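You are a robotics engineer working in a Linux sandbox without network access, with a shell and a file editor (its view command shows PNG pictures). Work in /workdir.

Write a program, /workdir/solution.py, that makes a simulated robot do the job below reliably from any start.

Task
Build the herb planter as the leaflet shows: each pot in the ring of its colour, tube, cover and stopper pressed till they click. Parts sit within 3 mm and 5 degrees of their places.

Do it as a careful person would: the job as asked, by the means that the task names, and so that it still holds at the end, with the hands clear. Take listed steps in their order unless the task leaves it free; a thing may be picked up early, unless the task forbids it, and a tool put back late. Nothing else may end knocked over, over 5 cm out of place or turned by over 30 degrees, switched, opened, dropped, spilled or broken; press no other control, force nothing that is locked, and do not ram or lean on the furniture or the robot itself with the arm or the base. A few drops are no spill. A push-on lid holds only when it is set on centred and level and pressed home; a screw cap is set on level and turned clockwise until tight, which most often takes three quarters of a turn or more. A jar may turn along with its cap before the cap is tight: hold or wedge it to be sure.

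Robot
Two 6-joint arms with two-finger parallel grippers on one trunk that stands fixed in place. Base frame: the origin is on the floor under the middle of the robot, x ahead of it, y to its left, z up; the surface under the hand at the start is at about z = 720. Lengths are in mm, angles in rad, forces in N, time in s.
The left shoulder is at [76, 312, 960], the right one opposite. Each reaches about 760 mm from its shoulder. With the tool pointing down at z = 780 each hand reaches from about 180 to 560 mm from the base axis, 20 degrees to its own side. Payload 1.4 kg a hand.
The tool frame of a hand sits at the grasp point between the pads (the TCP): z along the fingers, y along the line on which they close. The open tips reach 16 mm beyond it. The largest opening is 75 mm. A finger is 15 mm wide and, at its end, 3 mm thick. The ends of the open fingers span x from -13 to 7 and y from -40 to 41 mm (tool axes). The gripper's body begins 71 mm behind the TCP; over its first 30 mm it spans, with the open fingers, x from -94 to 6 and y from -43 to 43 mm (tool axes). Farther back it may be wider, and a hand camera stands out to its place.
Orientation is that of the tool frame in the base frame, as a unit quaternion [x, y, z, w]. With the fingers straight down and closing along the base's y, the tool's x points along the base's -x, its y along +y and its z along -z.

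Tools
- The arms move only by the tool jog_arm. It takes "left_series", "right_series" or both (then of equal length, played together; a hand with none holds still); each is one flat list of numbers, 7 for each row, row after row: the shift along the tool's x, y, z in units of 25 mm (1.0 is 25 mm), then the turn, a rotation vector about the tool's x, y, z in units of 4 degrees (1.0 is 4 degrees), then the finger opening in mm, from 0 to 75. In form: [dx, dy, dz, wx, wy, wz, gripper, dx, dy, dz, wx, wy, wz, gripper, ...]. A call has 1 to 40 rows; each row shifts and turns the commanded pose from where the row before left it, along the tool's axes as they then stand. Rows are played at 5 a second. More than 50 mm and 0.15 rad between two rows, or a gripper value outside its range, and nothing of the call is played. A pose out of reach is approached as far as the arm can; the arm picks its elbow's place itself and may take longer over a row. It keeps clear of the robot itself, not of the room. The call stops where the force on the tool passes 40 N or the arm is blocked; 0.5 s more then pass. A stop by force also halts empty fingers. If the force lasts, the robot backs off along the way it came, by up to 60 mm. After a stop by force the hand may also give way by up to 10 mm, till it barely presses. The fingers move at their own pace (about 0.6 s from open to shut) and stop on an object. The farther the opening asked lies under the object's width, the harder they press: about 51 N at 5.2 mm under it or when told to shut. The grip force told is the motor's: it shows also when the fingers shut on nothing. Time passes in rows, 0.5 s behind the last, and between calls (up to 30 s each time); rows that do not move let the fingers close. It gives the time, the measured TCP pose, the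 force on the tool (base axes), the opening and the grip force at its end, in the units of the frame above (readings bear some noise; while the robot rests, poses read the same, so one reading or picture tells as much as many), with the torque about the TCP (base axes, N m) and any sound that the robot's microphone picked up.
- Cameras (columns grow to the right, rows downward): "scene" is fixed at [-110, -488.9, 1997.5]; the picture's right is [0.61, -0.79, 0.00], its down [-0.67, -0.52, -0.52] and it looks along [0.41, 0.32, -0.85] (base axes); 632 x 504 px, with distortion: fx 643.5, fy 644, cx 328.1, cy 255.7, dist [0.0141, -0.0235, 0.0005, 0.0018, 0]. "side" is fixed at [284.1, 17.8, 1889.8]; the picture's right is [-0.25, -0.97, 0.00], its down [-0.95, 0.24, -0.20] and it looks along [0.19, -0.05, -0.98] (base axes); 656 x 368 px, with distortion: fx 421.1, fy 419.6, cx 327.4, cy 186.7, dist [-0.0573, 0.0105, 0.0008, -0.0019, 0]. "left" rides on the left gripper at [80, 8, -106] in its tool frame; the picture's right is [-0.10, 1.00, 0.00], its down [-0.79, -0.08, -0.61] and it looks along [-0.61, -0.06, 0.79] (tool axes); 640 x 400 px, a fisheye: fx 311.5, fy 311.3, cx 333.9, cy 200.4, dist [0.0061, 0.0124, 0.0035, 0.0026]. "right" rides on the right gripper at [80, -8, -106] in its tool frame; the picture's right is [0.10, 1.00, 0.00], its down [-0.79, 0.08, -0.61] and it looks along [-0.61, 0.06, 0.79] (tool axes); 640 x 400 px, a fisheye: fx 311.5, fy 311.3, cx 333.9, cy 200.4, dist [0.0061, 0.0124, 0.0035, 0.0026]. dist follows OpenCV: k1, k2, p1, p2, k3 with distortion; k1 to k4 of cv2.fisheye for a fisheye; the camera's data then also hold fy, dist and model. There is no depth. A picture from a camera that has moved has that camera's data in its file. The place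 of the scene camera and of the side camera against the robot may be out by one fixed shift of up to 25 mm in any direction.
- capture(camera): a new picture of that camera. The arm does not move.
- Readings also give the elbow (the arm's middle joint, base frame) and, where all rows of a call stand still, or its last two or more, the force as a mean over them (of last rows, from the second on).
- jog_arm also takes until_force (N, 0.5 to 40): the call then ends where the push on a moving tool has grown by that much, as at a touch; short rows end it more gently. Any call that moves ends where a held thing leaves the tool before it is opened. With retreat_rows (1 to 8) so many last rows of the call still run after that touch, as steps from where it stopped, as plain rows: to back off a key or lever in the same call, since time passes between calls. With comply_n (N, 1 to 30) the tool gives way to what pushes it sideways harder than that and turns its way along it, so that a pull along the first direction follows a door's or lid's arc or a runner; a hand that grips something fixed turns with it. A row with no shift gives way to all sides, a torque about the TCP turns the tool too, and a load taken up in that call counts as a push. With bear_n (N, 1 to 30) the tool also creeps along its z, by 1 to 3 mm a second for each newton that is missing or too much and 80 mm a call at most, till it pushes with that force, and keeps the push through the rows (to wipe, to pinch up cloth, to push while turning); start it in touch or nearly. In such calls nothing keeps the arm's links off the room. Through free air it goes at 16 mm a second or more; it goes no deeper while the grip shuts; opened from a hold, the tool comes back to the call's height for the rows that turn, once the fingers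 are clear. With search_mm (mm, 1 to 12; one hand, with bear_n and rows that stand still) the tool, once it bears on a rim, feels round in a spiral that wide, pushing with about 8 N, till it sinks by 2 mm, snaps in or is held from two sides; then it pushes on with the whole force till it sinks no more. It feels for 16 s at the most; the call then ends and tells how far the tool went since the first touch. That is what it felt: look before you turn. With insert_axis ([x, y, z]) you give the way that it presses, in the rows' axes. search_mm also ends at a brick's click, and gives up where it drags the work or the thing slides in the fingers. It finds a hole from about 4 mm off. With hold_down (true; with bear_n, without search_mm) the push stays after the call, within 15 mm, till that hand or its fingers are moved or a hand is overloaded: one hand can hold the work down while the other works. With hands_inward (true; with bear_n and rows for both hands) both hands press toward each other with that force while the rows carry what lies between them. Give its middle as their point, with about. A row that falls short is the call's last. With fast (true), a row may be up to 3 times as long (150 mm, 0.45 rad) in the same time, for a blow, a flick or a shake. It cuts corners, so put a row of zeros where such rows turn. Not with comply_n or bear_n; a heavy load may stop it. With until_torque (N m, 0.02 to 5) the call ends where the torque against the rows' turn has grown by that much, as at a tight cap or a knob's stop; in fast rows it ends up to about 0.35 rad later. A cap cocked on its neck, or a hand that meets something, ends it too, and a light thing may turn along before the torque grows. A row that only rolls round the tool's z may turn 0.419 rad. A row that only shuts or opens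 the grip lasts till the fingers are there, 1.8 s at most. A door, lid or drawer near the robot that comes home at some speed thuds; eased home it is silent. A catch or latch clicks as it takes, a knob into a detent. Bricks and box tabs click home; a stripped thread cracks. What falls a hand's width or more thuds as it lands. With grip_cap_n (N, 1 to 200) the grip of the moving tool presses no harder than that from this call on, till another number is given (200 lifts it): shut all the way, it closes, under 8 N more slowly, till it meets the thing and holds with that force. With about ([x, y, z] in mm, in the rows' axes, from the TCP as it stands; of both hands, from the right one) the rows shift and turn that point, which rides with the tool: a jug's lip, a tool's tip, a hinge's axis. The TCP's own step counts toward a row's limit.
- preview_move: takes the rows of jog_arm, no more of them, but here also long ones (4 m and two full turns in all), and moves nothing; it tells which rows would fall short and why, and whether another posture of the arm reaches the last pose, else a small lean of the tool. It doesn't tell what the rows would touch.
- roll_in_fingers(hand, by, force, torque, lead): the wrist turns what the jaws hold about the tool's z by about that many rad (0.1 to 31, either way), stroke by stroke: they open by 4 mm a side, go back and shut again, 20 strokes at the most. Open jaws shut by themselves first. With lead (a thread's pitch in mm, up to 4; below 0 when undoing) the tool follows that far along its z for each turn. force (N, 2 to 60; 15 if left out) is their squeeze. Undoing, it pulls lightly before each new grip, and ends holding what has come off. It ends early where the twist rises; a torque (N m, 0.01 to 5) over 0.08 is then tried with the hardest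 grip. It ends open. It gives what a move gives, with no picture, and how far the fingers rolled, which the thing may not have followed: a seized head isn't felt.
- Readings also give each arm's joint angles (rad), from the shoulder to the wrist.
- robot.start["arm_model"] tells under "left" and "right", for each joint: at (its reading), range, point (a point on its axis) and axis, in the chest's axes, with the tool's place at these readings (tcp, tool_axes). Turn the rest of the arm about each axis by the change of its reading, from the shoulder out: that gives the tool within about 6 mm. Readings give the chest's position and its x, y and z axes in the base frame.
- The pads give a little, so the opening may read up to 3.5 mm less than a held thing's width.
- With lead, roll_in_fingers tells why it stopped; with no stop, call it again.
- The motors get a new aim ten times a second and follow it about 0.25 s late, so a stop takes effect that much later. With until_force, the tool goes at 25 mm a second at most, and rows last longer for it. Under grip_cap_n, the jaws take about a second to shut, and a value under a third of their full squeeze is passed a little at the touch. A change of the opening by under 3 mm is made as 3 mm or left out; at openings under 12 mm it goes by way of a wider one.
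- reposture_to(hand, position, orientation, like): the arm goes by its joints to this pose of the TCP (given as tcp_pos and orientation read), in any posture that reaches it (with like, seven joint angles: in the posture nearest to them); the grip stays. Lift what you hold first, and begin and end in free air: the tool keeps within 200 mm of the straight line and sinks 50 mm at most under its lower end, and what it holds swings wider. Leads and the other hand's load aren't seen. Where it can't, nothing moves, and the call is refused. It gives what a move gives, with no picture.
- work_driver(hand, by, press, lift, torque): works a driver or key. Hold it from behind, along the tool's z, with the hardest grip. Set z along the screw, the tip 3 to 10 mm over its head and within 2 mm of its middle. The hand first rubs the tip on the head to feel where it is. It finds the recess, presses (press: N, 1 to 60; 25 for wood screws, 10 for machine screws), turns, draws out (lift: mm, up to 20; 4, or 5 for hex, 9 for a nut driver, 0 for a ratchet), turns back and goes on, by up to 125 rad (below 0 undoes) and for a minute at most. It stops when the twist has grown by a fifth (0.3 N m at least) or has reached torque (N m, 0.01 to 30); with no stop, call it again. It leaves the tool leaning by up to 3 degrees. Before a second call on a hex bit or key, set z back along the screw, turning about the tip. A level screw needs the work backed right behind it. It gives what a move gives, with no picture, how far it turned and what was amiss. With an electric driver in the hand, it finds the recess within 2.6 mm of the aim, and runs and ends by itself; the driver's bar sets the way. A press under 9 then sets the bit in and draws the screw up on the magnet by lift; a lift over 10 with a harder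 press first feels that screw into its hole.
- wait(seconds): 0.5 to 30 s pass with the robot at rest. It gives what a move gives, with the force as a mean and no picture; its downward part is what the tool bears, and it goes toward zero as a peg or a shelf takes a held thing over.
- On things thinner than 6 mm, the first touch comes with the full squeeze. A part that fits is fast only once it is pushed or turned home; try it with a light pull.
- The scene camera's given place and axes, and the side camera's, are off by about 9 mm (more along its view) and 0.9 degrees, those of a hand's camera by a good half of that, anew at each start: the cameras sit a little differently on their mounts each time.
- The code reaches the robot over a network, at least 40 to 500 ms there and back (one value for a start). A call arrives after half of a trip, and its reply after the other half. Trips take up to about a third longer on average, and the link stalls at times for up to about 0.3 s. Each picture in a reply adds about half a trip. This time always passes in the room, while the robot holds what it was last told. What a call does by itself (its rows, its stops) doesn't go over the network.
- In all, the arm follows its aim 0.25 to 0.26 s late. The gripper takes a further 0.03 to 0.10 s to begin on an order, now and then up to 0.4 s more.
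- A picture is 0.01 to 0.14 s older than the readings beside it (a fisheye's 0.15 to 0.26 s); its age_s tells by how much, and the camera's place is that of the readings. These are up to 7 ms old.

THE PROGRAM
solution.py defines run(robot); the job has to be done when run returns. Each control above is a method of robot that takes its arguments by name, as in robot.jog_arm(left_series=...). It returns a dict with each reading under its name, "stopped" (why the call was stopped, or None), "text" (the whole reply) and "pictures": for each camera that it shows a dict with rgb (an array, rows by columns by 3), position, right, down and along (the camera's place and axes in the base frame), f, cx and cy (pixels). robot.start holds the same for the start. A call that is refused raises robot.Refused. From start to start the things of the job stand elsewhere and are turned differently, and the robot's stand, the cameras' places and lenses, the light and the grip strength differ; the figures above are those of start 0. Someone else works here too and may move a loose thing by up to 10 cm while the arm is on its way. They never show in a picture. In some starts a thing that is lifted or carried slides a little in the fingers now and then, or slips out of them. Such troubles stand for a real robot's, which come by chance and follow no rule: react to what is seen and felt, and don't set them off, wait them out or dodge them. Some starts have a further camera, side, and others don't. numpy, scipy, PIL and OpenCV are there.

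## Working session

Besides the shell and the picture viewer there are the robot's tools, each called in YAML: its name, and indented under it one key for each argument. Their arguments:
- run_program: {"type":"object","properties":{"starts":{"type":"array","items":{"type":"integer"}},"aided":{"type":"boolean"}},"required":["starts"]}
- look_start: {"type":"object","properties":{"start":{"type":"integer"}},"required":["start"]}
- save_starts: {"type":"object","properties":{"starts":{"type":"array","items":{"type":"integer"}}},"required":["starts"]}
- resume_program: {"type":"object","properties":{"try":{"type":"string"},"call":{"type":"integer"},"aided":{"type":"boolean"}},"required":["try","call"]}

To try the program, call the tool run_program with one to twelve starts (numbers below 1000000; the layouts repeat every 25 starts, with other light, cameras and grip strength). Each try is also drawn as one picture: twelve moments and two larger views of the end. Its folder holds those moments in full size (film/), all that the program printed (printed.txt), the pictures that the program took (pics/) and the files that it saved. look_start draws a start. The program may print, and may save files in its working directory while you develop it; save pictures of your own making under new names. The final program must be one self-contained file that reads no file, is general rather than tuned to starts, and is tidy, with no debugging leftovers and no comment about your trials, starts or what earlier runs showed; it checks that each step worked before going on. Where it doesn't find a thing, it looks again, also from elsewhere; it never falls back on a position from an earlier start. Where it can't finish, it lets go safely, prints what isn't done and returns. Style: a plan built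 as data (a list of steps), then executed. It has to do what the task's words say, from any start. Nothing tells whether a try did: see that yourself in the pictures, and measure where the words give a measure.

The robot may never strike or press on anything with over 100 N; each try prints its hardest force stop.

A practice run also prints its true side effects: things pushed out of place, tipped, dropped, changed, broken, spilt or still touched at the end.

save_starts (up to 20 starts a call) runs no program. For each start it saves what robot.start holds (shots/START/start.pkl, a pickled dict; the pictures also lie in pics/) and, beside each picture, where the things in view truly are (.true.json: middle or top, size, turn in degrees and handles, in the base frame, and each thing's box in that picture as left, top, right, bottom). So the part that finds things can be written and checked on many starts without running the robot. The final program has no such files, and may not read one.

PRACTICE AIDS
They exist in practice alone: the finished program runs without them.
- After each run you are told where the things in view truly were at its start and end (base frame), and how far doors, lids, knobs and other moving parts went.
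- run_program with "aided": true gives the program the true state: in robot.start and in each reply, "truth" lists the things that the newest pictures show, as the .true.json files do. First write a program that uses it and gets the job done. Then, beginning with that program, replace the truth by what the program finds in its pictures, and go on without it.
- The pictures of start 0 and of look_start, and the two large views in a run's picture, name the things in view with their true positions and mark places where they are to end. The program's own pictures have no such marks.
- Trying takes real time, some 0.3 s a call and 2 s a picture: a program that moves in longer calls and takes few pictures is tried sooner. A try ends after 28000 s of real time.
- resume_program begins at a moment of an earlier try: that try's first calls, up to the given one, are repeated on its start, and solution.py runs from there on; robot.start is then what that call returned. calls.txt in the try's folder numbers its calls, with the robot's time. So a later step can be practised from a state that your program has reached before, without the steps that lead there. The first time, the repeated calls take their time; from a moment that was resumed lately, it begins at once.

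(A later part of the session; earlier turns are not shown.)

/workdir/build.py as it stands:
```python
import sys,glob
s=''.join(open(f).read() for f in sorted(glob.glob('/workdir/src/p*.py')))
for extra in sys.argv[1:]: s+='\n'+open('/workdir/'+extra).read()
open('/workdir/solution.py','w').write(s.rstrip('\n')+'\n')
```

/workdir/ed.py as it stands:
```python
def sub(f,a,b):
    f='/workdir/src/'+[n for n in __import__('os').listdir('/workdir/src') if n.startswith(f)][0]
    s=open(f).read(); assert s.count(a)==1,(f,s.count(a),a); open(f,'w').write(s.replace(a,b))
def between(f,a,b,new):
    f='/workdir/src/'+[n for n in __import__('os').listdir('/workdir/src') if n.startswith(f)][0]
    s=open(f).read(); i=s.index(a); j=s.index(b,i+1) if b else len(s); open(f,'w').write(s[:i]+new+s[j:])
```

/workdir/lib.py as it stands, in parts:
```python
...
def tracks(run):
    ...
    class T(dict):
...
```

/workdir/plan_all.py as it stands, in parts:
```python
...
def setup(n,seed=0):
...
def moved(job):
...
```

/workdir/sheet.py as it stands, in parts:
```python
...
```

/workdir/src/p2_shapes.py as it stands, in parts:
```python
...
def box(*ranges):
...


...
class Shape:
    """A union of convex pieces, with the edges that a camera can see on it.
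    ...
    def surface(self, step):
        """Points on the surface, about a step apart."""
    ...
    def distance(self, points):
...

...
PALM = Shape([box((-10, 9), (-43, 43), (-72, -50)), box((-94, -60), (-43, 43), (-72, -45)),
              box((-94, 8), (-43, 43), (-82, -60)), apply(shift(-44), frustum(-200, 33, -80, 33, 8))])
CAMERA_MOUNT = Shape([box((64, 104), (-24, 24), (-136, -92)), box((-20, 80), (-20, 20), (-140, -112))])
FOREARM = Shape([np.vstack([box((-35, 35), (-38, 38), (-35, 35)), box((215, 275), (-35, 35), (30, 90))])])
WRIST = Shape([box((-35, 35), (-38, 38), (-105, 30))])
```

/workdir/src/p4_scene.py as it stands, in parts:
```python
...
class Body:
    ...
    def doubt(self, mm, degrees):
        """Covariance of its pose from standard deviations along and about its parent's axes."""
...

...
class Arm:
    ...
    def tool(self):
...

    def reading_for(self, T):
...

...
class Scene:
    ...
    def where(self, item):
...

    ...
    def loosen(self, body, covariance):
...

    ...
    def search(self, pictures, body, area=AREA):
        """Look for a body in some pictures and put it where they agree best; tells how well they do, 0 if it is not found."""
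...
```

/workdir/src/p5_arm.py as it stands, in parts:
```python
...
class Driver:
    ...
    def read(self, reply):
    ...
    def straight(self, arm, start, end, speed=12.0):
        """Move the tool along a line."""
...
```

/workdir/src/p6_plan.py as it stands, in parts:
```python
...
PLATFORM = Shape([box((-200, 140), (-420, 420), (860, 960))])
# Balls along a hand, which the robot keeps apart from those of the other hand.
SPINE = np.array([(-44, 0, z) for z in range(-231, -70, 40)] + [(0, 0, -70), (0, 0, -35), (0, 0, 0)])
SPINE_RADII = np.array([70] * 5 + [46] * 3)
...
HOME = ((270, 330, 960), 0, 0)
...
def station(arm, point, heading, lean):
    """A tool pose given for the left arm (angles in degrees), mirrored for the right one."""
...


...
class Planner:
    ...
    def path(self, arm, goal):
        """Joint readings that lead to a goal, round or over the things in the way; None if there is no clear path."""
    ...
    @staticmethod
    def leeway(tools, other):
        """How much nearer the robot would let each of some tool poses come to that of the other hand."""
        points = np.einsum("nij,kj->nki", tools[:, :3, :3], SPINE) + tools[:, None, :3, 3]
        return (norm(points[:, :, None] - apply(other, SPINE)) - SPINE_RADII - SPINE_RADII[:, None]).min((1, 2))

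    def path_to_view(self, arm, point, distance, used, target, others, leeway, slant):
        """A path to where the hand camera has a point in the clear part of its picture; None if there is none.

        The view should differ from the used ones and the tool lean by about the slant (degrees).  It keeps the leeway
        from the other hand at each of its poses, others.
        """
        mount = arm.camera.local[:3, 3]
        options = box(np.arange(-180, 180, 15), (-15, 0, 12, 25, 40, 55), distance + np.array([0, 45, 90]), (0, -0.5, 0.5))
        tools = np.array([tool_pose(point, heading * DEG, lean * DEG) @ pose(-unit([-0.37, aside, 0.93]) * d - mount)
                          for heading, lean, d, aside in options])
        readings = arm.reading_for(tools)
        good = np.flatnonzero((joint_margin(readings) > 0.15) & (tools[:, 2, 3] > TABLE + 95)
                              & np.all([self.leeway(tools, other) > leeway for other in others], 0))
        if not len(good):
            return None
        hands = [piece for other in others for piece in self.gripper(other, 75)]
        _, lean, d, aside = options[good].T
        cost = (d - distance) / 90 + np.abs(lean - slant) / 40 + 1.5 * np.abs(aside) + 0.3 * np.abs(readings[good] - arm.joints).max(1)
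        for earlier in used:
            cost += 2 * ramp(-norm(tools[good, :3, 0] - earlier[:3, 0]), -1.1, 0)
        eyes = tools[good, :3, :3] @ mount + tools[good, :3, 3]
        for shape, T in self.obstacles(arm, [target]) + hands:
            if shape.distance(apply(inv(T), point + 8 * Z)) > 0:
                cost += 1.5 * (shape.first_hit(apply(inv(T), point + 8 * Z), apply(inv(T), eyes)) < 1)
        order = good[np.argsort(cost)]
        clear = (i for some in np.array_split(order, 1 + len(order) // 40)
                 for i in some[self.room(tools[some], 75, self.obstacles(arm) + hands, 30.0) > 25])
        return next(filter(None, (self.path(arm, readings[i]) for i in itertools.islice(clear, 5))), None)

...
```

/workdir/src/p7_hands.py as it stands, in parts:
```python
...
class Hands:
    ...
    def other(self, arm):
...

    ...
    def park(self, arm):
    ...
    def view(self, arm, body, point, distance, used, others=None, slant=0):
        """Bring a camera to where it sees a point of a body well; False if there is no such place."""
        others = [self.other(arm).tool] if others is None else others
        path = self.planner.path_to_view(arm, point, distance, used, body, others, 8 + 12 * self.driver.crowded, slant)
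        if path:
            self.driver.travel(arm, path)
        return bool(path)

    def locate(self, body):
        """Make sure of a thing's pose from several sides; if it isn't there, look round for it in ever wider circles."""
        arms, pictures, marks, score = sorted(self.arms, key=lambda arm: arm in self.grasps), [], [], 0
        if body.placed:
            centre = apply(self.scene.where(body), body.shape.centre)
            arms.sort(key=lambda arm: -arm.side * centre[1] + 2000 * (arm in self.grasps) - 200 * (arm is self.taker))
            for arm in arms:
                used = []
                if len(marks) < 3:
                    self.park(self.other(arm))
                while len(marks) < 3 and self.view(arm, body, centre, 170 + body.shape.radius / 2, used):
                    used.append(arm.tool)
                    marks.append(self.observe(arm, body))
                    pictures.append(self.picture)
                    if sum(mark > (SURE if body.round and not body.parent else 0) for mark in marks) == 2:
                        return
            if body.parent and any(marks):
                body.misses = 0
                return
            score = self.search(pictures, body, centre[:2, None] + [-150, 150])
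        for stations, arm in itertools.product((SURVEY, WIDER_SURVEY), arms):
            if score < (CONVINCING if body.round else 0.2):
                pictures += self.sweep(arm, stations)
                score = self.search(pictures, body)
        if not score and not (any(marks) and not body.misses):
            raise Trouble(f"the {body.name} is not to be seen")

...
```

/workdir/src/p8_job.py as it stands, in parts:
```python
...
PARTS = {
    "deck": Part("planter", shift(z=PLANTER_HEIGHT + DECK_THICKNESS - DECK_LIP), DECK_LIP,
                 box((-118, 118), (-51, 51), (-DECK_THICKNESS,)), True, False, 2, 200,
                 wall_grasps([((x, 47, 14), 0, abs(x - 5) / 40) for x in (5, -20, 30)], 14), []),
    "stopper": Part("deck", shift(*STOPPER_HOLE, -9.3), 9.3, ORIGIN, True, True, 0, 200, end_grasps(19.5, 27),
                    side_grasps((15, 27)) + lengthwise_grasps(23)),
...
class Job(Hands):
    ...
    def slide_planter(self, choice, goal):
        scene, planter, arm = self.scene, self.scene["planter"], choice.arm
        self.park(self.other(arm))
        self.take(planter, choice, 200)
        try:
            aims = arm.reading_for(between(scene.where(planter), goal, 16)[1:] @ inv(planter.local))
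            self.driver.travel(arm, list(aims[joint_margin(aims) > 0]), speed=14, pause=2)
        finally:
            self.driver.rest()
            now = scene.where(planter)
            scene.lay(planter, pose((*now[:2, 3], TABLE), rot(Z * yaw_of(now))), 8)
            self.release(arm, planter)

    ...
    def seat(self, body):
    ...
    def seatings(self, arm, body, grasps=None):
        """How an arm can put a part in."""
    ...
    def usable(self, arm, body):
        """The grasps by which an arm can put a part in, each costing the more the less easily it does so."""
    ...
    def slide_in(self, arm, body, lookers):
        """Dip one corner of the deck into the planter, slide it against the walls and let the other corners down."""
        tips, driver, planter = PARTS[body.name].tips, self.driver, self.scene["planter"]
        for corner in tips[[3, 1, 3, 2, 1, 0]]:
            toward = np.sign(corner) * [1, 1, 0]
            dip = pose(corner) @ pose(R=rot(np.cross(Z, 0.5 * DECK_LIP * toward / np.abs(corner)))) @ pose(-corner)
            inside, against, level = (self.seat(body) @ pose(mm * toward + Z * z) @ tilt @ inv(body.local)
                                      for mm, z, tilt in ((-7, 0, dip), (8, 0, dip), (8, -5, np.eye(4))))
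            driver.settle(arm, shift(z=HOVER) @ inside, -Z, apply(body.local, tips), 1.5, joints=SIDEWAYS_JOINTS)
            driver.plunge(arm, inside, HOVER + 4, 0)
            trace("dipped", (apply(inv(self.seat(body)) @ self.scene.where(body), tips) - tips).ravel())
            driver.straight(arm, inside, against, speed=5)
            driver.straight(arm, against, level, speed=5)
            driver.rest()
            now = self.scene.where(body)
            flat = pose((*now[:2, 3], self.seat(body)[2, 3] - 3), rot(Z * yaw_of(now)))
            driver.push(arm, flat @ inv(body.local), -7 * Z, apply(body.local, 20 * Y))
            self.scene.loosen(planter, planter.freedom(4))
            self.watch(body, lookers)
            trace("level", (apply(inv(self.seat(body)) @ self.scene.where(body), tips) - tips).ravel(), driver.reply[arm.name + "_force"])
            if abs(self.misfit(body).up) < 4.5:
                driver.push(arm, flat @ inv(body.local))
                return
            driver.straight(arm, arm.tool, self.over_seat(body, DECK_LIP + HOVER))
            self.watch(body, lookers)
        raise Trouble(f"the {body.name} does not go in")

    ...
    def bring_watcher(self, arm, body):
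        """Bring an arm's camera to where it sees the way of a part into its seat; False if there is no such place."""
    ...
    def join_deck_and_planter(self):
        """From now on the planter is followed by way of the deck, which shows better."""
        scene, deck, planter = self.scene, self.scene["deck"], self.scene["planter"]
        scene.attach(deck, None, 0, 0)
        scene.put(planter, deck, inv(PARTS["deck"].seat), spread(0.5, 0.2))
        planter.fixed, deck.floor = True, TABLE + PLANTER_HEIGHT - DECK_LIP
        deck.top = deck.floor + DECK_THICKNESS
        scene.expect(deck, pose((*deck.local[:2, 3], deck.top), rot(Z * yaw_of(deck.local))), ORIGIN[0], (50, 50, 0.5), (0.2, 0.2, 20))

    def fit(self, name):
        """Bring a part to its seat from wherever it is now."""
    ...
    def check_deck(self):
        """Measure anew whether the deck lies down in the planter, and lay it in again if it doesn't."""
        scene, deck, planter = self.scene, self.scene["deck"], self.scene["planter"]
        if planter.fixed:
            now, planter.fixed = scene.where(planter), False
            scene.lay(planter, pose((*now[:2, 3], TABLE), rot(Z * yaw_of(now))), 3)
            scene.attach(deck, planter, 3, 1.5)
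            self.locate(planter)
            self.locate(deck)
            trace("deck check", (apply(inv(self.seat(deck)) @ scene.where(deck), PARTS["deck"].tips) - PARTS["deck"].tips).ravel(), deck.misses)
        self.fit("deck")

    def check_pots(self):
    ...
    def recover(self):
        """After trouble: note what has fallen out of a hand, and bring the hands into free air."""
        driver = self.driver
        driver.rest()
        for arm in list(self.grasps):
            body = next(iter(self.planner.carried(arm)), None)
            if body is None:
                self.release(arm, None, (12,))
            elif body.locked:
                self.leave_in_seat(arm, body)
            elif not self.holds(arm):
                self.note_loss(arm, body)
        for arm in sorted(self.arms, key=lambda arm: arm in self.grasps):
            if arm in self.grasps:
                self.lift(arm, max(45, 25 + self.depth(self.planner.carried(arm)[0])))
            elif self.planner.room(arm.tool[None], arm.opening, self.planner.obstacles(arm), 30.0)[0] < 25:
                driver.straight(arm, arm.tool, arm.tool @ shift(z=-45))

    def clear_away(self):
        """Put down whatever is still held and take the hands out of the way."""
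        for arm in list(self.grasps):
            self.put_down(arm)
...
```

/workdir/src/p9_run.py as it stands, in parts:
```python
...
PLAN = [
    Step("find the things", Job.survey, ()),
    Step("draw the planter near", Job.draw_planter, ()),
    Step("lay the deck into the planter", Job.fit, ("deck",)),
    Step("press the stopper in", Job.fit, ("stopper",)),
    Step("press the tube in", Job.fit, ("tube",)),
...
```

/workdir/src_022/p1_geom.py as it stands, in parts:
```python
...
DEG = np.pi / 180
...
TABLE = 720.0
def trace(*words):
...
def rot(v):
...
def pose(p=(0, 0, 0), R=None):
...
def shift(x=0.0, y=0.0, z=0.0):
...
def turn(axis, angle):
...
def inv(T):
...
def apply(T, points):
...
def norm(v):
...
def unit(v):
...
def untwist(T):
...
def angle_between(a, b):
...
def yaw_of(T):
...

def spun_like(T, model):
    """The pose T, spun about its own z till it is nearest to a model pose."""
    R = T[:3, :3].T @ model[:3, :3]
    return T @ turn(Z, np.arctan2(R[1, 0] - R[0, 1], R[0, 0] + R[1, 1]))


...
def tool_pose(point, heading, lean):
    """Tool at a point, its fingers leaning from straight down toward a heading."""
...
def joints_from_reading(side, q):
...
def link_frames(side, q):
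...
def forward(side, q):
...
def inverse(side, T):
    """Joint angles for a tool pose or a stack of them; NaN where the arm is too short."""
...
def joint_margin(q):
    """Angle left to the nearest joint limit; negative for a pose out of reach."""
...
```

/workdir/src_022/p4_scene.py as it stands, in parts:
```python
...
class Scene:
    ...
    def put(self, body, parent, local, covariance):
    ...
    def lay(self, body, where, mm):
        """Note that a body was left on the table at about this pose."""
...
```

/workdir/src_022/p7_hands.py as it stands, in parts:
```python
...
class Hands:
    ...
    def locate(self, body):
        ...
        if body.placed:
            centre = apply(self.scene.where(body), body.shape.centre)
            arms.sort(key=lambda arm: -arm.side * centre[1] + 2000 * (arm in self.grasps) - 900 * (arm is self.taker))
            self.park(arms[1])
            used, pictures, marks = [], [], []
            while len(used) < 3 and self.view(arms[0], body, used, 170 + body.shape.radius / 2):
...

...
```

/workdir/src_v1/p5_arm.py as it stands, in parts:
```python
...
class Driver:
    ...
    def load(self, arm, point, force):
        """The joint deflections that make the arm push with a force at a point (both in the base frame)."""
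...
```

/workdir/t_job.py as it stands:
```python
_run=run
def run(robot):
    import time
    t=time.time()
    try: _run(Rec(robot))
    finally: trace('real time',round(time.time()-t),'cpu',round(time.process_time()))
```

```bash
cd /workdir && python - <<'E'
from ed import *
sub('p7','''- 200 * (arm is self.taker))
''','''- 900 * (arm is self.taker))
            self.taker = None
''')
sub('p1','''def spun_like(''','''def levelled(T, height):
    return pose((*T[:2, 3], height), rot(Z * yaw_of(T)))


def spun_like(''')
sub('p8','''            now = scene.where(planter)
            scene.lay(planter, pose((*now[:2, 3], TABLE), rot(Z * yaw_of(now))), 8)
''','''            scene.lay(planter, levelled(scene.where(planter), TABLE), 8)
''')
sub('p8','''            now = self.scene.where(body)
            flat = pose((*now[:2, 3], self.seat(body)[2, 3] - 3), rot(Z * yaw_of(now)))
''','''            flat = levelled(self.scene.where(body), self.seat(body)[2, 3] - 3)
''')
sub('p8','''pose((*deck.local[:2, 3], deck.top), rot(Z * yaw_of(deck.local)))''','''levelled(deck.local, deck.top)''')
between('p8','''        if planter.fixed:
''','''        self.fit("deck")''','''        if planter.fixed:
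            scene.loosen(deck, deck.doubt((1, 1, 4), (1.5, 1.5, 0.3)))
            self.locate(deck)
            trace("deck check", apply(scene.where(deck), PARTS["deck"].tips)[:, 2] - deck.floor, deck.misses)
            if apply(scene.where(deck), PARTS["deck"].tips)[:, 2].max() > deck.floor + 5:
                planter.fixed = False
                scene.lay(planter, levelled(scene.where(planter), TABLE), 5)
                self.locate(planter)
''')
E
cat > t2.py <<'E'
# are there watchers for all seats and holder poses?
from plan_all import *
for n in map(int,sys.argv[1:]):
    job=setup(n); sc=job.scene; moved(job); out=[]
    job.driver.travel=lambda arm,path: setattr(arm,'joints',path[-1])
    for step in PLAN[2:7]:
        name=step.arguments[0]; b=sc[name]; part=PARTS[name]
        for arm in job.arms:
            for g in job.usable(arm,b)[::3]:
                c=job.seatings(arm,b,[g])[0]; keep=(b.parent,b.local)
                b.parent,b.local=arm,inv(g.tool); arm.joints=arm.reading_for(shift(z=part.entry+30)@c.tool); h=job.other(arm); t0=time.time()
                ok=job.bring_watcher(h,b); d=norm(apply(h.tool,h.camera.local[:3,3])-apply(job.seat(b),Z*part.entry))
                out.append('%s%s:%s'%(name[:2],arm.name[0],'%d/%d'%(d,np.degrees(angle_between(h.tool[:3,2],-Z))) if ok else 'NONE'))
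                b.parent,b.local=keep
                for a in job.arms: a.joints=a.reading_for(station(a,*HOME))
        sc.put(b,sc[part.host],part.seat,0)
        if name=='deck': b.top=798
    print(n,*[o for o in out if not o.startswith('de') or 'NONE' in o],'%.1fs'%(time.time()-t0))
E
export OMP_NUM_THREADS=1; python t2.py 5 15 & python t2.py 1 21; wait
```

```text
5 str:254/55 str:299/40 stl:299/55 stl:299/55 tur:299/55 tul:299/55 tul:299/55 flr:254/55 flr:299/40 fll:299/55 fll:299/55 fll:299/40 cor:299/40 cor:299/25 col:299/55 col:299/55 col:299/40 0.1s
15 str:299/55 str:299/55 stl:299/40 stl:299/55 tur:299/25 tur:299/40 tul:299/55 tul:299/25 flr:299/55 flr:299/55 flr:254/25 fll:299/55 fll:299/25 fll:254/25 cor:299/55 cor:254/55 cor:299/55 col:299/55 col:299/25 col:299/40 0.1s
1 str:299/40 str:299/25 stl:299/55 stl:299/55 tur:299/55 tul:299/55 tul:299/55 flr:254/55 flr:254/25 fll:299/55 fll:299/55 fll:299/40 cor:299/40 cor:299/25 col:299/55 col:299/55 col:299/40 0.1s
21 str:299/55 str:299/55 stl:299/40 stl:299/25 tur:299/25 tur:299/55 tul:299/55 tul:299/25 flr:209/55 flr:254/55 flr:299/40 fll:299/55 fll:299/25 fll:299/40 cor:299/55 cor:254/55 cor:299/55 col:299/55 col:299/25 col:299/40 0.1s
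```

```bash
cd /workdir && cat > t_probe.py <<'E'
def run(robot):
    import pickle
    job=Job(robot); R,L=job.arms; rng=np.random.default_rng(1); out=[]
    row=lambda a,b: np.r_[untwist(inv(a)@b)/np.repeat([25,4*DEG],3),40.]
    while len(out)<420:
        A=tool_pose((rng.uniform(330,450),rng.uniform(-120,60),rng.uniform(810,920)),rng.uniform(-120,120)*DEG,rng.uniform(0,60)*DEG)@turn(Z,rng.uniform(-2,2))
        if joint_margin(inverse(-1,A))<.15: continue
        B=tool_pose(A[:3,3]+rng.normal(0,45,3),rng.uniform(-120,120)*DEG,rng.uniform(0,60)*DEG)@turn(Z,rng.uniform(-2,2))
        d=unit(np.r_[rng.normal(0,.5),1,rng.normal(0,.3)])
        Bs=np.array([pose(d*mm)@B for mm in np.linspace(234,0,40)])
        if joint_margin(inverse(1,Bs)).min()<.1: continue
        l=[row(a,b) for a,b in zip([L.tool,*Bs],Bs)]; r=[row(R.tool,A)]+[row(A,A)]*39
        try: t=robot.preview_move(left_series=np.ravel(l).tolist(),right_series=np.ravel(r).tolist())['text']
        except robot.Refused as e: t='REFUSED '+str(e)
        out.append((A,Bs,t))
    pickle.dump(out,open('probe.pkl','wb'))
    for o in out[:3]: print(o[2][:500])
E
python build.py t_probe.py
```

```text
(no output)
```

run_program:
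  starts: [0]
  aided: true

```text
start 0: the program ran to its end; ended at 27 s after 420 calls; force stops 0; side effects: none; picture: runs/024_start0/film.png
truly, at the start (base frame, mm): teal planter middle [594.0, -75.0, 755.0], turned -95.0 degrees; planter deck middle [403.0, -327.0, 751.0], turned -91.0 degrees; basil pot middle [580.0, 196.0, 778.0], turned 60.0 degrees; purple basil pot middle [450.0, 159.0, 777.0], turned -12.0 degrees; oregano pot middle [486.0, 312.0, 776.0], turned -16.0 degrees; level float middle [591.0, -370.0, 779.0], turned -90.0 degrees; gauge tube middle [498.0, -276.0, 745.0], turned -33.0 degrees; gauge cover middle [543.0, -402.0, 747.0], turned 162.0 degrees; filler stopper middle [342.0, 112.0, 741.0], turned 136.0 degrees; red towel middle [549.0, 502.0, 742.0], its own corners [[506.0, 397.0, 746.0], [638.0, 437.0, 723.0], [559.0, 464.0, 780.0], [450.0, 609.0, 723.0]], 19% lying open; planter parts board middle [511.0, -359.0, 734.0], turned -90.0 degrees; herb pot board middle [488.0, 240.0, 725.0], turned -88.0 degrees
truly, at the end (base frame, mm): teal planter middle [594.0, -75.0, 755.0], turned -95.0 degrees; planter deck middle [403.0, -327.0, 751.0], turned -91.0 degrees; basil pot middle [580.0, 196.0, 778.0], turned 60.0 degrees; purple basil pot middle [450.0, 159.0, 777.0], turned -12.0 degrees; oregano pot middle [486.0, 312.0, 776.0], turned -16.0 degrees; level float middle [591.0, -370.0, 779.0], turned -90.0 degrees; gauge tube middle [498.0, -276.0, 745.0], turned -33.0 degrees; gauge cover middle [543.0, -402.0, 747.0], turned 162.0 degrees; filler stopper middle [342.0, 112.0, 741.0], turned 136.0 degrees; red towel middle [549.0, 502.0, 742.0], its own corners [[506.0, 397.0, 746.0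], [638.0, 437.0, 723.0], [559.0, 464.0, 780.0], [450.0, 609.0, 723.0]], 19% lying open; planter parts board middle [511.0, -359.0, 734.0], turned -90.0 degrees; herb pot board middle [488.0, 240.0, 725.0], turned -88.0 degrees
left hand would fall short: row 21, 22, 23, 24, 25, 26, 27, 28, 29, 30, 31, 32, 33, 34, 35, 36, 37, 38, 39, 40 (row 21: the arm would meet the other arm; short by 8.0 mm and 0.0 rad; another posture of the arm reaches the last pose)
left hand would fall short: row 36, 37, 38, 39, 40 (row 36: the arm would meet the other arm; short by 5.0 mm and 0.0 rad; another posture of the arm reaches the last pose)
left hand would fall short: row 29, 30, 31, 32, 33, 34, 35, 36, 37, 38, 39, 40 (row 29: the arm would meet the other arm; short by 8.0 mm and 0.0 rad; no clear posture reaches the last pose from here; it does with the tool turned by [-0.122, -0.506, 0.035] rad about the base axes)
```

```bash
cd /workdir && cat > t3.py <<'E'
from lib import *
import re
from scipy.optimize import least_squares
D=[];k=0
for A,Bs,t in pickle.load(open('runs/024_start0/probe.pkl','rb')):
    m=re.search(r'left hand would fall short: row (\d+).*?\(row (\d+): the arm would meet the other arm; short by ([\d.]+)',t)
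    if m and int(m[1])>2 and m[1]==m[2] and 'right hand' not in t and float(m[3])<16:
        i=int(m[1])-1; d=unit(Bs[0][:3,3]-Bs[1][:3,3]); D.append((A,pose(d*float(m[3]))@Bs[i]))
print(len(D))
A=np.array([a for a,b in D]);B=np.array([b for a,b in D])
def W(T,P): return np.einsum('nij,kj->nki',T[:,:3,:3],P)+T[:,None,:3,3]
def gap(P,r): return (norm(W(A,P)[:,:,None]-W(B,P)[:,None])-r-r[:,None]).min((1,2))
g=gap(SPINE,SPINE_RADII); print(np.percentile(g,[0,5,25,50,75,95,100]))
def model(x): return np.vstack([np.linspace([x[0],0,x[1]],[x[2],0,x[3]],7),np.linspace([x[5],0,x[6]],[x[7],0,x[8]],4)]),np.r_[[x[4]]*7,[x[9]]*4]
for x0 in ([-44,-231,-44,-71,65,0,-70,0,0,30],[-44,-200,-44,-90,65,80,-106,0,-90,40],[-44,-200,-20,-90,65,-20,-70,0,-30,50]):
    f=least_squares(lambda x:gap(*model(x)),x0,loss='soft_l1',f_scale=3,diff_step=1e-2,x_scale=10); print(f.x.round(),np.percentile(gap(*model(f.x)),[0,5,25,50,75,95,100]))
E
python t3.py
```

```text
282
[-102.69  -75.53  -54.33  -32.57  -15.04   14.04   51.91]
[ -55. -195.  -39. -130.   64.   71.   -4.  137. -115.  -33.] [-45.48 -23.5   -9.24  -0.2    9.95  45.61  86.83]
[ -59. -201.  -32. -121.   64.    8. -160.   -7.  -98. -228.] [-56.38 -27.67  -9.55  -0.64  11.38  52.02  99.77]
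[ -40. -143.  -50. -198.   66. -100. -189.   33.  133.   24.] [-42.62 -23.62  -8.5   -0.13   9.97  39.75 107.5 ]
```

```bash
cd /workdir && cat >> t3.py <<'E'
FA=np.array([link_frames(-1,inverse(-1,a))+[a] for a in A]);FB=np.array([link_frames(1,inverse(1,b))+[b] for b in B])
def pts(F,x):
    return [W(F[:,2],np.linspace([0,0,0],[245,0,60],9)),W(F[:,3],np.linspace([0,0,0],[0,0,-74],4)),W(F[:,6],np.linspace([-44,0,-166],[x[3],0,x[4]],6)),W(F[:,6],np.linspace([x[6],0,x[7]],[x[8],0,x[9]],4))]
def gaps(x):
    r=[x[0],x[1],x[2],x[5]]
    return np.array([norm(a[:,:,None]-b[:,None]).min((1,2))-r[i]-r[j] for i,a in enumerate(pts(FA,x)) for j,b in enumerate(pts(FB,x))])
for x0 in ([60,60,60,-44,-90,30,0,-70,0,0],[60,60,60,0,-60,30,0,-70,80,-106],[50,50,50,0,0,30,-44,-70,-44,-100],[50,60,60,-44,-120,50,0,-100,0,-60]):
    f=least_squares(lambda x:gaps(x).min(0),x0,loss='soft_l1',f_scale=3,diff_step=1e-2,x_scale=10); G=gaps(f.x); print(f.x.round(),np.percentile(G.min(0),[0,5,25,50,75,95,100]),np.bincount(G.argmin(0),minlength=16))
E
python t3.py | tail -4
```

```text
[ -64.   69.   66.  -50. -198.   14.   53.  -78.  -68.   40.] [-42.16 -21.28  -8.56  -0.05   7.22  37.17  66.53] [  0   0   0   0   0 130  27  22   0  24   3   2   0  29   2  43]
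[ -20.   69.   45.  -37.  -82.  -26.  -79.   57.  169. -131.] [-42.98 -19.08  -8.11   0.15   7.51  32.75  68.88] [  0   0   0   0   0 171  22   9   0  33  29   2   0  15   1   0]
[ -63.   69.   18.   87.   45.   14.  -81.  -16.  -36. -151.] [-47.08 -23.45  -9.31   0.3    7.86  32.41  67.54] [  0   0   0   0   0 177   4  17   0   7  23  17   0  20  14   3]
[-134.   69.  -64. -742.  -69.   14.   53.  -79.  -68.   40.] [-42.53 -20.84  -8.31  -0.08   7.83  36.52  68.15] [  0   0   0   0   0 180   0  27   0   1   0   0   0  31   0  43]
```

```bash
cd /workdir && python - <<'E'
s=open('t3.py').read()
s=s.replace("A=np.array([a for a,b in D]);","A0=forward(-1,joints_from_reading(-1,[0.527,0.246,0.0,1.457,1.433,1.56,0.515]));A=np.array([A0 for a,b in D]);")
open('t4.py','w').write(s)
E
python t4.py; python - <<'E'
import pickle,re,collections
P=pickle.load(open('/workdir/runs/024_start0/probe.pkl','rb'))
print(collections.Counter(re.sub(r'[-\d.]+(, [-\d.]+)*','N',t)[:150] for a,b,t in P).most_common(8))
E
```

```text
282
[-84.04 -17.77  38.99  91.38 125.54 185.72 272.39]
[ -36. -168.  -64. -118.  128.    0.  -70.   -5.  -20.    4.] [-175.46 -100.22  -42.42    0.1    39.83   99.76  184.93]
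[ -42. -290.  -77.  -74.  110.  322.  -62. -123. -106.   46.] [-157.11  -96.57  -44.45    0.43   36.46   90.49  193.14]
[ -36. -168.  -64. -118.  128.  -20.  -70.  -20.  -54.   10.] [-175.45 -100.27  -42.48    0.1    39.8    99.73  184.89]
[ 119.   15.  136.  -44. -165.    7.    0.  -70.    5.  -22.] [-174.85 -100.92  -39.      0.8    43.33   99.18  170.24] [  0   0   0   0   0   0   0   0 155   0 127   0   0   0   0   0]
[ 104.   74.  133.  -58. -146.   13.   -0.  -77.  231. -155.] [-176.16  -93.92  -42.61    0.24   41.26   95.23  187.19] [  0   0   0   0   0   0   0   0  78   0 197   7   0   0   0   0]
[ 140.   35.   85.   38.  107.   31.  -45.  -70.  -44. -100.] [-168.49  -94.65  -43.58    1.74   39.15   90.25  140.77] [141   0   0   0   0   0   0   0 106   0  35   0   0   0   0   0]
[ 119.   73.  136.  -45. -165.   42.   63. -130.  183. -106.] [-173.69  -99.74  -38.53    0.66   40.65   95.4   170.94] [  0   0   0   0   0   0   0   0 154   0 121   6   0   0   0   1]
[('left hand would fall short: row N (row N: the arm would meet the other arm; short by N mm and N rad; another posture of the arm reaches the last pose)', 159), ('left hand would fall short: row N (row N: the arm would meet the other arm; short by N mm and N rad; no clear posture reaches the last pose from here;', 132), ('every row is in reach', 87), ("left hand would fall short: row N (row N: the arm would meet the robot's body; short by N mm and N rad; no clear posture reaches the last pose from he", 17), ("left hand would fall short: row N (row N: the arm would meet the robot's body; short by N mm and N rad; another posture of the arm reaches the last po", 16), ('left hand would fall short: row N (row N: the arm would meet the other arm; short by N mm and N rad; no clear posture reaches the last pose from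 here)', 8), ('right hand would fall short: row N (row N: the arm would meet the other arm; short by N mm and N rad; another posture of the arm reaches the last pose', 1)]
```

```bash
cd /workdir && python - <<'E'
s=open('t3.py').read()
s=s[:s.index('g=gap(SPINE')]+'''
FA=np.array([link_frames(-1,inverse(-1,a))+[a] for a in A]);FB=np.array([link_frames(1,inverse(1,b))+[b] for b in B])
def P(F): return {'sh':F[:,1,:3,3],'el':F[:,2,:3,3],'j4':F[:,3,:3,3],'j5':F[:,4,:3,3],'h':W(F[:,6],np.array([[-44,0,-71.]]))[:,0],'f':W(F[:,6],np.array([[0,0,-71.]]))[:,0],'tcp':F[:,6,:3,3],'cam':W(F[:,6],np.array([[80,0,-106.]]))[:,0]}
S=[('el','j4'),('el','j5'),('j4','j5'),('j5','h'),('j5','f'),('j5','tcp'),('j4','tcp'),('f','tcp'),('cam','cam'),('j4','j4'),('j5','j5')]
a,b=P(FA),P(FB); res=[]
for s in S:
  for t in S:
    d=norm(np.linspace(a[s[0]],a[s[1]],15,axis=1)[:,:,None]-np.linspace(b[t[0]],b[t[1]],15,axis=1)[:,None]).min((1,2))
    res.append((np.percentile(d,25)-np.percentile(d,1),s,t,np.percentile(d,[0,1,10,25,50,75]).round()))
for r in sorted(res,key=lambda r:r[0])[:12]: print(*r[1:])
'''
open('t4.py','w').write(s)
E
python t4.py
```

```text
282
('j5', 'j5') ('j4', 'j5') [100. 115. 126. 134. 144. 161.]
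('j5', 'j5') ('j5', 'j5') [105. 116. 128. 137. 148. 166.]
('j4', 'j5') ('j5', 'j5') [104. 114. 128. 136. 146. 164.]
('j5', 'j5') ('el', 'j5') [ 77. 112. 127. 135. 145. 162.]
('j4', 'j5') ('j4', 'j5') [ 95. 108. 126. 133. 142. 157.]
('j4', 'j5') ('j5', 'tcp') [ 98. 103. 120. 128. 140. 150.]
('j5', 'j5') ('j5', 'tcp') [ 98. 103. 120. 128. 140. 151.]
('j4', 'j5') ('j5', 'h') [ 91.  99. 117. 126. 137. 152.]
('j5', 'tcp') ('j4', 'j5') [ 90.  98. 114. 124. 137. 153.]
('j5', 'j5') ('j5', 'h') [ 91.  99. 118. 126. 137. 153.]
('j5', 'tcp') ('j5', 'j5') [ 90.  98. 115. 125. 137. 153.]
('j4', 'j5') ('j4', 'tcp') [ 91. 100. 117. 128. 139. 152.]
```

```bash
cd /workdir && python - <<'E'
s=open('t4.py').read()
s=s[:s.index('def P(F)')]+'''
parts={'fore':(FOREARM,2),'wr':(WRIST,3),'cyl':(Shape(PALM.pieces[3:]),6),'palm':(Shape(PALM.pieces[:3]),6),'cam':(CAMERA_MOUNT,6)}
G={}
for m,(s,i) in parts.items():
  p=s.surface(12)
  for n,(t,j) in parts.items():
    G[m,n]=np.array([t.distance(apply(inv(b[j])@a[i],p)).min() for a,b in zip(FA,FB)])
for k in G:
    if k[0]<=k[1]: print(k,np.percentile(np.minimum(G[k],G[k[::-1]]),[0,2,10,25,50,75]).round())
M=np.min([G[k] for k in G if set(k)<={'fore','wr','cyl'}],0); print(np.percentile(M,[0,5,25,50,75,95,100]))
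# spheres at the wrist, by optimisation
def gap(x):
    a,b=[np.concatenate([W(F[:,3],np.linspace([x[0],0,x[1]],[x[2],0,x[3]],6)),W(F[:,6],np.linspace([x[4],0,x[5]],[x[6],0,x[7]],8))],1) for F in (FA,FB)]
    r=np.r_[[x[8]]*6,[x[9]]*8]
    return (norm(a[:,:,None]-b[:,None])-r-r[:,None]).min((1,2))
for x0 in ([0,0,0,-74,-44,-166,-44,-90,65,60],[0,0,0,-74,-44,-166,0,0,65,50],[-50,0,0,-74,0,-166,0,-50,65,50]):
    f=least_squares(gap,x0,loss='soft_l1',f_scale=3,diff_step=1e-2,x_scale=10); print(f.x.round(),np.percentile(gap(f.x),[0,5,25,50,75,95,100]))
'''
open('t5.py','w').write(s)
E
python t5.py
```

```text
282
('fore', 'fore') [-31.  28.  42.  52.  66.  90.]
('fore', 'wr') [-25.  19.  31.  39.  49.  62.]
('fore', 'palm') [ 4. 18. 32. 51. 68. 85.]
('wr', 'wr') [-2. 14. 24. 30. 40. 52.]
('cyl', 'fore') [16. 28. 41. 52. 61. 73.]
('cyl', 'wr') [ 9. 13. 23. 31. 39. 51.]
('cyl', 'cyl') [-8. 12. 23. 35. 49. 65.]
('cyl', 'palm') [-27. -21.  -5.   4.  21.  37.]
('palm', 'wr') [-10.  -7.   3.  12.  23.  38.]
('palm', 'palm') [-13. -13. -10.  -3.  16.  38.]
('cam', 'fore') [-9. -4. 30. 53. 77. 93.]
('cam', 'wr') [-33. -17.  -6.  21.  51.  67.]
('cam', 'cyl') [-29. -20.  -4.  20.  48.  70.]
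('cam', 'palm') [-17. -13.  -1.  15.  28.  54.]
('cam', 'cam') [-18. -11.   6.  37.  77. 107.]
[-30.54  12.02  24.72  32.8   44.14  80.27 144.57]
[-48.  63.  53. -81. -46. -78.  -3. -69.  44.  38.] [-54.   -17.    -6.96  -0.03   9.78  33.42  72.42]
[ -24.   47.   57.  -75.  -56. -143.  -24.  -72.   42.   46.] [-48.47 -17.67  -7.7   -0.53   9.98  35.77  85.9 ]
[ -19.   33.   48.  -81.  -47. -193.  -30.  -72.   45.   45.] [-38.2  -16.3   -8.06  -0.32   9.45  38.82  93.12]
```

```bash
cd /workdir && python - <<'E'
s=open('t4.py').read()
s=s[:s.index('def P(F)')]+'''
def dist(a,b): return norm(a[:,:,None]-b[:,None]).min((1,2))
def show(n,d): print(n,np.percentile(d,[0,5,25,50,75,90,95,100]).round(), 'spread %.0f'%(np.percentile(d,90)-np.percentile(d,25)))
for z0,z1 in ((-231,-71),(-231,-111),(-200,-100),(-260,-100),(-300,-100)):
    P=np.linspace([-44,0,z0],[-44,0,z1],6); show((z0,z1),dist(W(A,P),W(B,P)))
for z1 in (-71,-100,-130):
  for back in (0,60,120,245):
    a,b=[np.concatenate([W(F[:,2],np.linspace([245-back,0,60-back*.245],[245,0,60],5)),W(F[:,3],np.linspace([0,0,0],[0,0,-74],3)),W(F[:,6],np.linspace([-44,0,-166],[-44,0,z1],4))],1) for F in (FA,FB)]
    show(('chain',z1,back),dist(a,b))
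'''
open('t5.py','w').write(s)
E
python t5.py
```

```text
282
(-231, -71) [ 37.  69.  93. 110. 129. 148. 164. 216.] spread 54
(-231, -111) [ 69.  91. 110. 123. 135. 161. 179. 230.] spread 52
(-200, -100) [ 60.  86. 107. 121. 134. 157. 175. 226.] spread 50
(-260, -100) [ 60.  83. 106. 120. 133. 155. 175. 226.] spread 50
(-300, -100) [ 47.  80. 104. 120. 133. 155. 175. 226.] spread 50
('chain', -71, 0) [ 37.  69.  94. 114. 130. 148. 164. 216.] spread 54
('chain', -71, 60) [ 37.  69.  94. 114. 130. 148. 164. 216.] spread 54
('chain', -71, 120) [ 37.  69.  94. 114. 130. 148. 164. 216.] spread 54
('chain', -71, 245) [ 37.  69.  94. 114. 130. 148. 164. 216.] spread 54
('chain', -100, 0) [ 60.  86. 107. 122. 135. 158. 175. 226.] spread 50
('chain', -100, 60) [ 60.  84. 107. 122. 134. 158. 175. 226.] spread 50
('chain', -100, 120) [ 59.  84. 107. 122. 133. 158. 175. 226.] spread 50
('chain', -100, 245) [ 59.  84. 107. 122. 133. 158. 175. 226.] spread 50
('chain', -130, 0) [ 85. 106. 120. 131. 141. 172. 189. 237.] spread 52
('chain', -130, 60) [ 79. 105. 120. 131. 140. 172. 189. 237.] spread 52
('chain', -130, 120) [ 59. 105. 120. 131. 140. 170. 189. 237.] spread 50
('chain', -130, 245) [ 59. 105. 120. 131. 140. 170. 189. 237.] spread 50
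```

```bash
cd /workdir && python - <<'E'
s=open('t4.py').read()
s=s[:s.index('def P(F)')]+'''
def gap(x):
    P=np.vstack([np.linspace([-44,0,-235],[-44,0,x[0]],4),[[x[1],0,x[2]]]]); r=np.r_[[x[3]]*4,x[4]]
    return (norm(W(A,P)[:,:,None]-W(B,P)[:,None])-r-r[:,None]).min((1,2))
for x0 in ([-130,80,-110,65,45],[-130,30,-150,65,60],[-130,-20,-40,65,30],[-130,-120,-150,65,30]):
    f=least_squares(gap,x0,loss='soft_l1',f_scale=3,diff_step=1e-2,x_scale=10); print(f.x.round(),np.percentile(gap(f.x),[0,5,25,50,75,90,95,100]))
g=gap([-130,80,-110,65,-100]); 
for i in np.argsort(-g)[:14]: print(g[i].round(),A[i][:3,3].round(),B[i][:3,3].round(),apply(inv(A[i]),[apply(B[i],[-44,0,-166]),B[i][:3,3]]).round().ravel(),apply(inv(B[i]),[apply(A[i],[-44,0,-166]),A[i][:3,3]]).round().ravel())
'''
open('t5.py','w').write(s)
E
python t5.py
```

```text
282
[-135.   17.   14.   65. -105.] [-53.15 -26.42 -11.05  -0.26  11.72  43.61  57.1  107.46]
[-134.  111.  -79.   65.  -16.] [-51.49 -27.59 -10.87   0.08   8.63  27.7   46.72  84.99]
[-141.   33.  -17.   65.   27.] [-52.76 -25.38 -10.4    0.1    9.63  31.45  48.02  81.33]
[-135.  -77. -166.   65.    2.] [-53.15 -26.42 -11.05  -0.26  11.72  43.61  57.1  107.46]
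107.0 [335. -88. 827.] [293.  99. 787.] [ 196.   18. -100.  158.  107.   43.] [-194.  198. -138. -176.   84.  -10.]
87.0 [387. -13. 850.] [373. 207. 862.] [-281.  -42. -183. -160.   69. -135.] [  69. -119.   11.  -49. -177.  122.]
81.0 [450. -45. 850.] [417. 107. 809.] [ 36. 131.  15.  -7.  41. 155.] [-225. -153. -180.  -90. -101.  -87.]
80.0 [358. -10. 852.] [314. 136. 784.] [162.  25. -94. 138.  62.  72.] [-135.  198. -190. -106.  124.  -38.]
77.0 [387.  33. 885.] [352. 180. 672.] [-55.  80.  97.  42. 100. 237.] [-256.  -45. -335. -179.    3. -189.]
75.0 [350. -73. 878.] [ 356.  -15. 1011.] [-116. -208. -202.  -68. -108.  -71.] [135.  36. -38.  84. -10. 119.]
72.0 [335. -33. 830.] [287.  85. 780.] [-130.  127.   11.  -15.   63.  122.] [-218.  153. -129. -100.   92.  -20.]
66.0 [436.   6. 860.] [465. 192. 766.] [-179.  -59.    0.  -86. -165.   99.] [-100.  210. -211. -154.  123.  -74.]
64.0 [349.  -2. 917.] [288.  83. 992.] [-124. -200. -143. -104.  -61.  -44.] [137. -28. -51.  44. -92.  78.]
63.0 [400.  43. 823.] [500. 171. 859.] [-244.   31. -136. -161.  -41.   -3.] [ 157.   -1. -131.  149.   69.   26.]
63.0 [438. -43. 814.] [405. 134. 893.] [-184.  162. -256.  -69.  127. -134.] [ -55. -116.   35.  -50.  -35.  187.]
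61.0 [362. -51. 813.] [313. 139. 764.] [ 147.    9. -159.  181.   91.  -12.] [-226.   60. -167. -201.  -21.  -17.]
59.0 [369.   9. 897.] [398. 107. 986.] [-234.  -87. -166.  -99.  -69.  -61.] [128.  -5. -48.  72.  40. 108.]
57.0 [ 419. -107.  889.] [414. -47. 794.] [-140.  129.  -29.  -52.   42.   91.] [  -3. -207. -158.   34. -105.  -25.]
```

```bash
cd /workdir && python - <<'E'
from ed import *
between('p6','''# Balls along a hand''','''RAISE = ''','''SPINE = box((-44,), (0,), (-235, -200, -165, -130))
''')
between('p6','''    def leeway(''','''    def path_to_view(''','''    def spacing(tools, other):
        """How far the wrist is from that of the other hand, at each of some tool poses."""
        points = np.einsum("nij,kj->nki", tools[:, :3, :3], SPINE) + tools[:, None, :3, 3]
        return norm(points[:, :, None] - apply(other, SPINE)).min((1, 2))

''')
sub('p6','''others, leeway, slant):''','''others, spacing, slant):''')
sub('p6','''It keeps the leeway
''','''It keeps the spacing
''')
sub('p6','''self.leeway(tools, other) > leeway''','''self.spacing(tools, other) > spacing''')
sub('p7','''8 + 12 * self.driver.crowded''','''148 + 15 * self.driver.crowded''')
sub('p8','''                driver.straight(arm, arm.tool, arm.tool @ shift(z=-45))

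''','''                driver.straight(arm, arm.tool, arm.tool @ shift(z=-45))
        if self.planner.spacing(self.arms[0].tool[None], self.arms[1].tool)[0] < 220:
            self.park(min(self.arms, key=lambda arm: arm in self.grasps))

''')
E
export OMP_NUM_THREADS=1; python t2.py 5 15 & python t2.py 1 21; wait
```

```text
1 str:299/40 str:299/25 stl:299/55 stl:299/40 tur:299/55 tul:299/55 tul:299/55 flr:254/55 flr:254/25 fll:299/55 fll:299/55 fll:299/40 cor:299/40 cor:299/25 col:299/55 col:299/40 col:299/25 0.1s
21 str:299/55 str:299/55 stl:299/40 stl:299/40 tur:299/40 tur:299/40 tul:299/55 tul:299/25 flr:209/55 flr:254/55 flr:299/40 fll:299/55 fll:299/25 fll:299/40 cor:299/55 cor:299/40 cor:299/55 col:299/55 col:299/40 col:299/25 0.1s
5 str:254/55 str:299/40 stl:299/55 stl:299/40 tur:299/40 tul:299/55 tul:299/55 flr:254/55 flr:299/40 fll:299/55 fll:299/55 fll:299/40 cor:299/40 cor:299/25 col:299/55 col:299/40 col:299/25 0.1s
15 str:299/55 str:299/55 stl:299/40 stl:299/40 tur:299/25 tur:299/40 tul:299/55 tul:299/25 flr:299/55 flr:299/55 flr:254/25 fll:299/55 fll:299/25 fll:254/25 cor:299/55 cor:254/55 cor:299/55 col:299/55 col:299/40 col:299/25 0.1s
```

```bash
cd /workdir && python - <<'E'
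import pickle,glob,numpy as np,collections
for run in sorted(glob.glob('runs/022*')+glob.glob('runs/023_start15')):
    f=open(run+'/tracks.pkl','rb'); D=collections.defaultdict(list)
    try:
        while 1:
            t=pickle.load(f)
            if t['parent'] in('left','right') and t['parent']!=t['arm'] and t['name'] in('stopper','tube','float','cover') and np.linalg.norm(t['ex'][:3,3])>190: D[t['name'],t['parent'][0]].append((np.linalg.norm(t['ex'][:3,3]),t['q'] or 0))
    except EOFError: pass
    print(run,{k:(len(v),*np.median(v,0).round(2).tolist()) for k,v in D.items()})
E
```

```text
runs/022_start0 {('tube', 'r'): (4, 211.88, 0.92), ('tube', 'l'): (14, 301.42, 0.97), ('cover', 'r'): (2, 206.5, 0.79)}
runs/022_start20 {('stopper', 'l'): (4, 303.23, 0.79), ('tube', 'r'): (3, 225.39, 0.9), ('cover', 'r'): (1, 209.59, 0.77), ('cover', 'l'): (10, 299.51, 0.71)}
runs/022_start5 {('stopper', 'l'): (7, 302.8, 0.67), ('tube', 'r'): (2, 228.28, 0.94), ('tube', 'l'): (6, 302.65, 0.89), ('float', 'r'): (7, 299.52, 0.86), ('cover', 'r'): (1, 210.94, 0.87)}
runs/022_start7 {('stopper', 'l'): (5, 303.42, 0.83), ('tube', 'r'): (4, 214.68, 0.91), ('tube', 'l'): (8, 300.37, 0.96), ('float', 'r'): (5, 303.09, 0.83), ('cover', 'r'): (1, 211.97, 0.82), ('cover', 'l'): (6, 300.98, 0.7)}
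runs/023_start15 {('stopper', 'l'): (8, 299.84, 0.73), ('tube', 'r'): (4, 205.96, 0.86), ('tube', 'l'): (5, 302.15, 0.86), ('float', 'r'): (3, 300.9, 0.77), ('cover', 'r'): (1, 213.98, 0.86), ('cover', 'l'): (6, 300.0, 0.75)}
```

```bash
cd /workdir && python build.py rec.py t_job.py && python -c "import solution"
```

```text
(no output)
```

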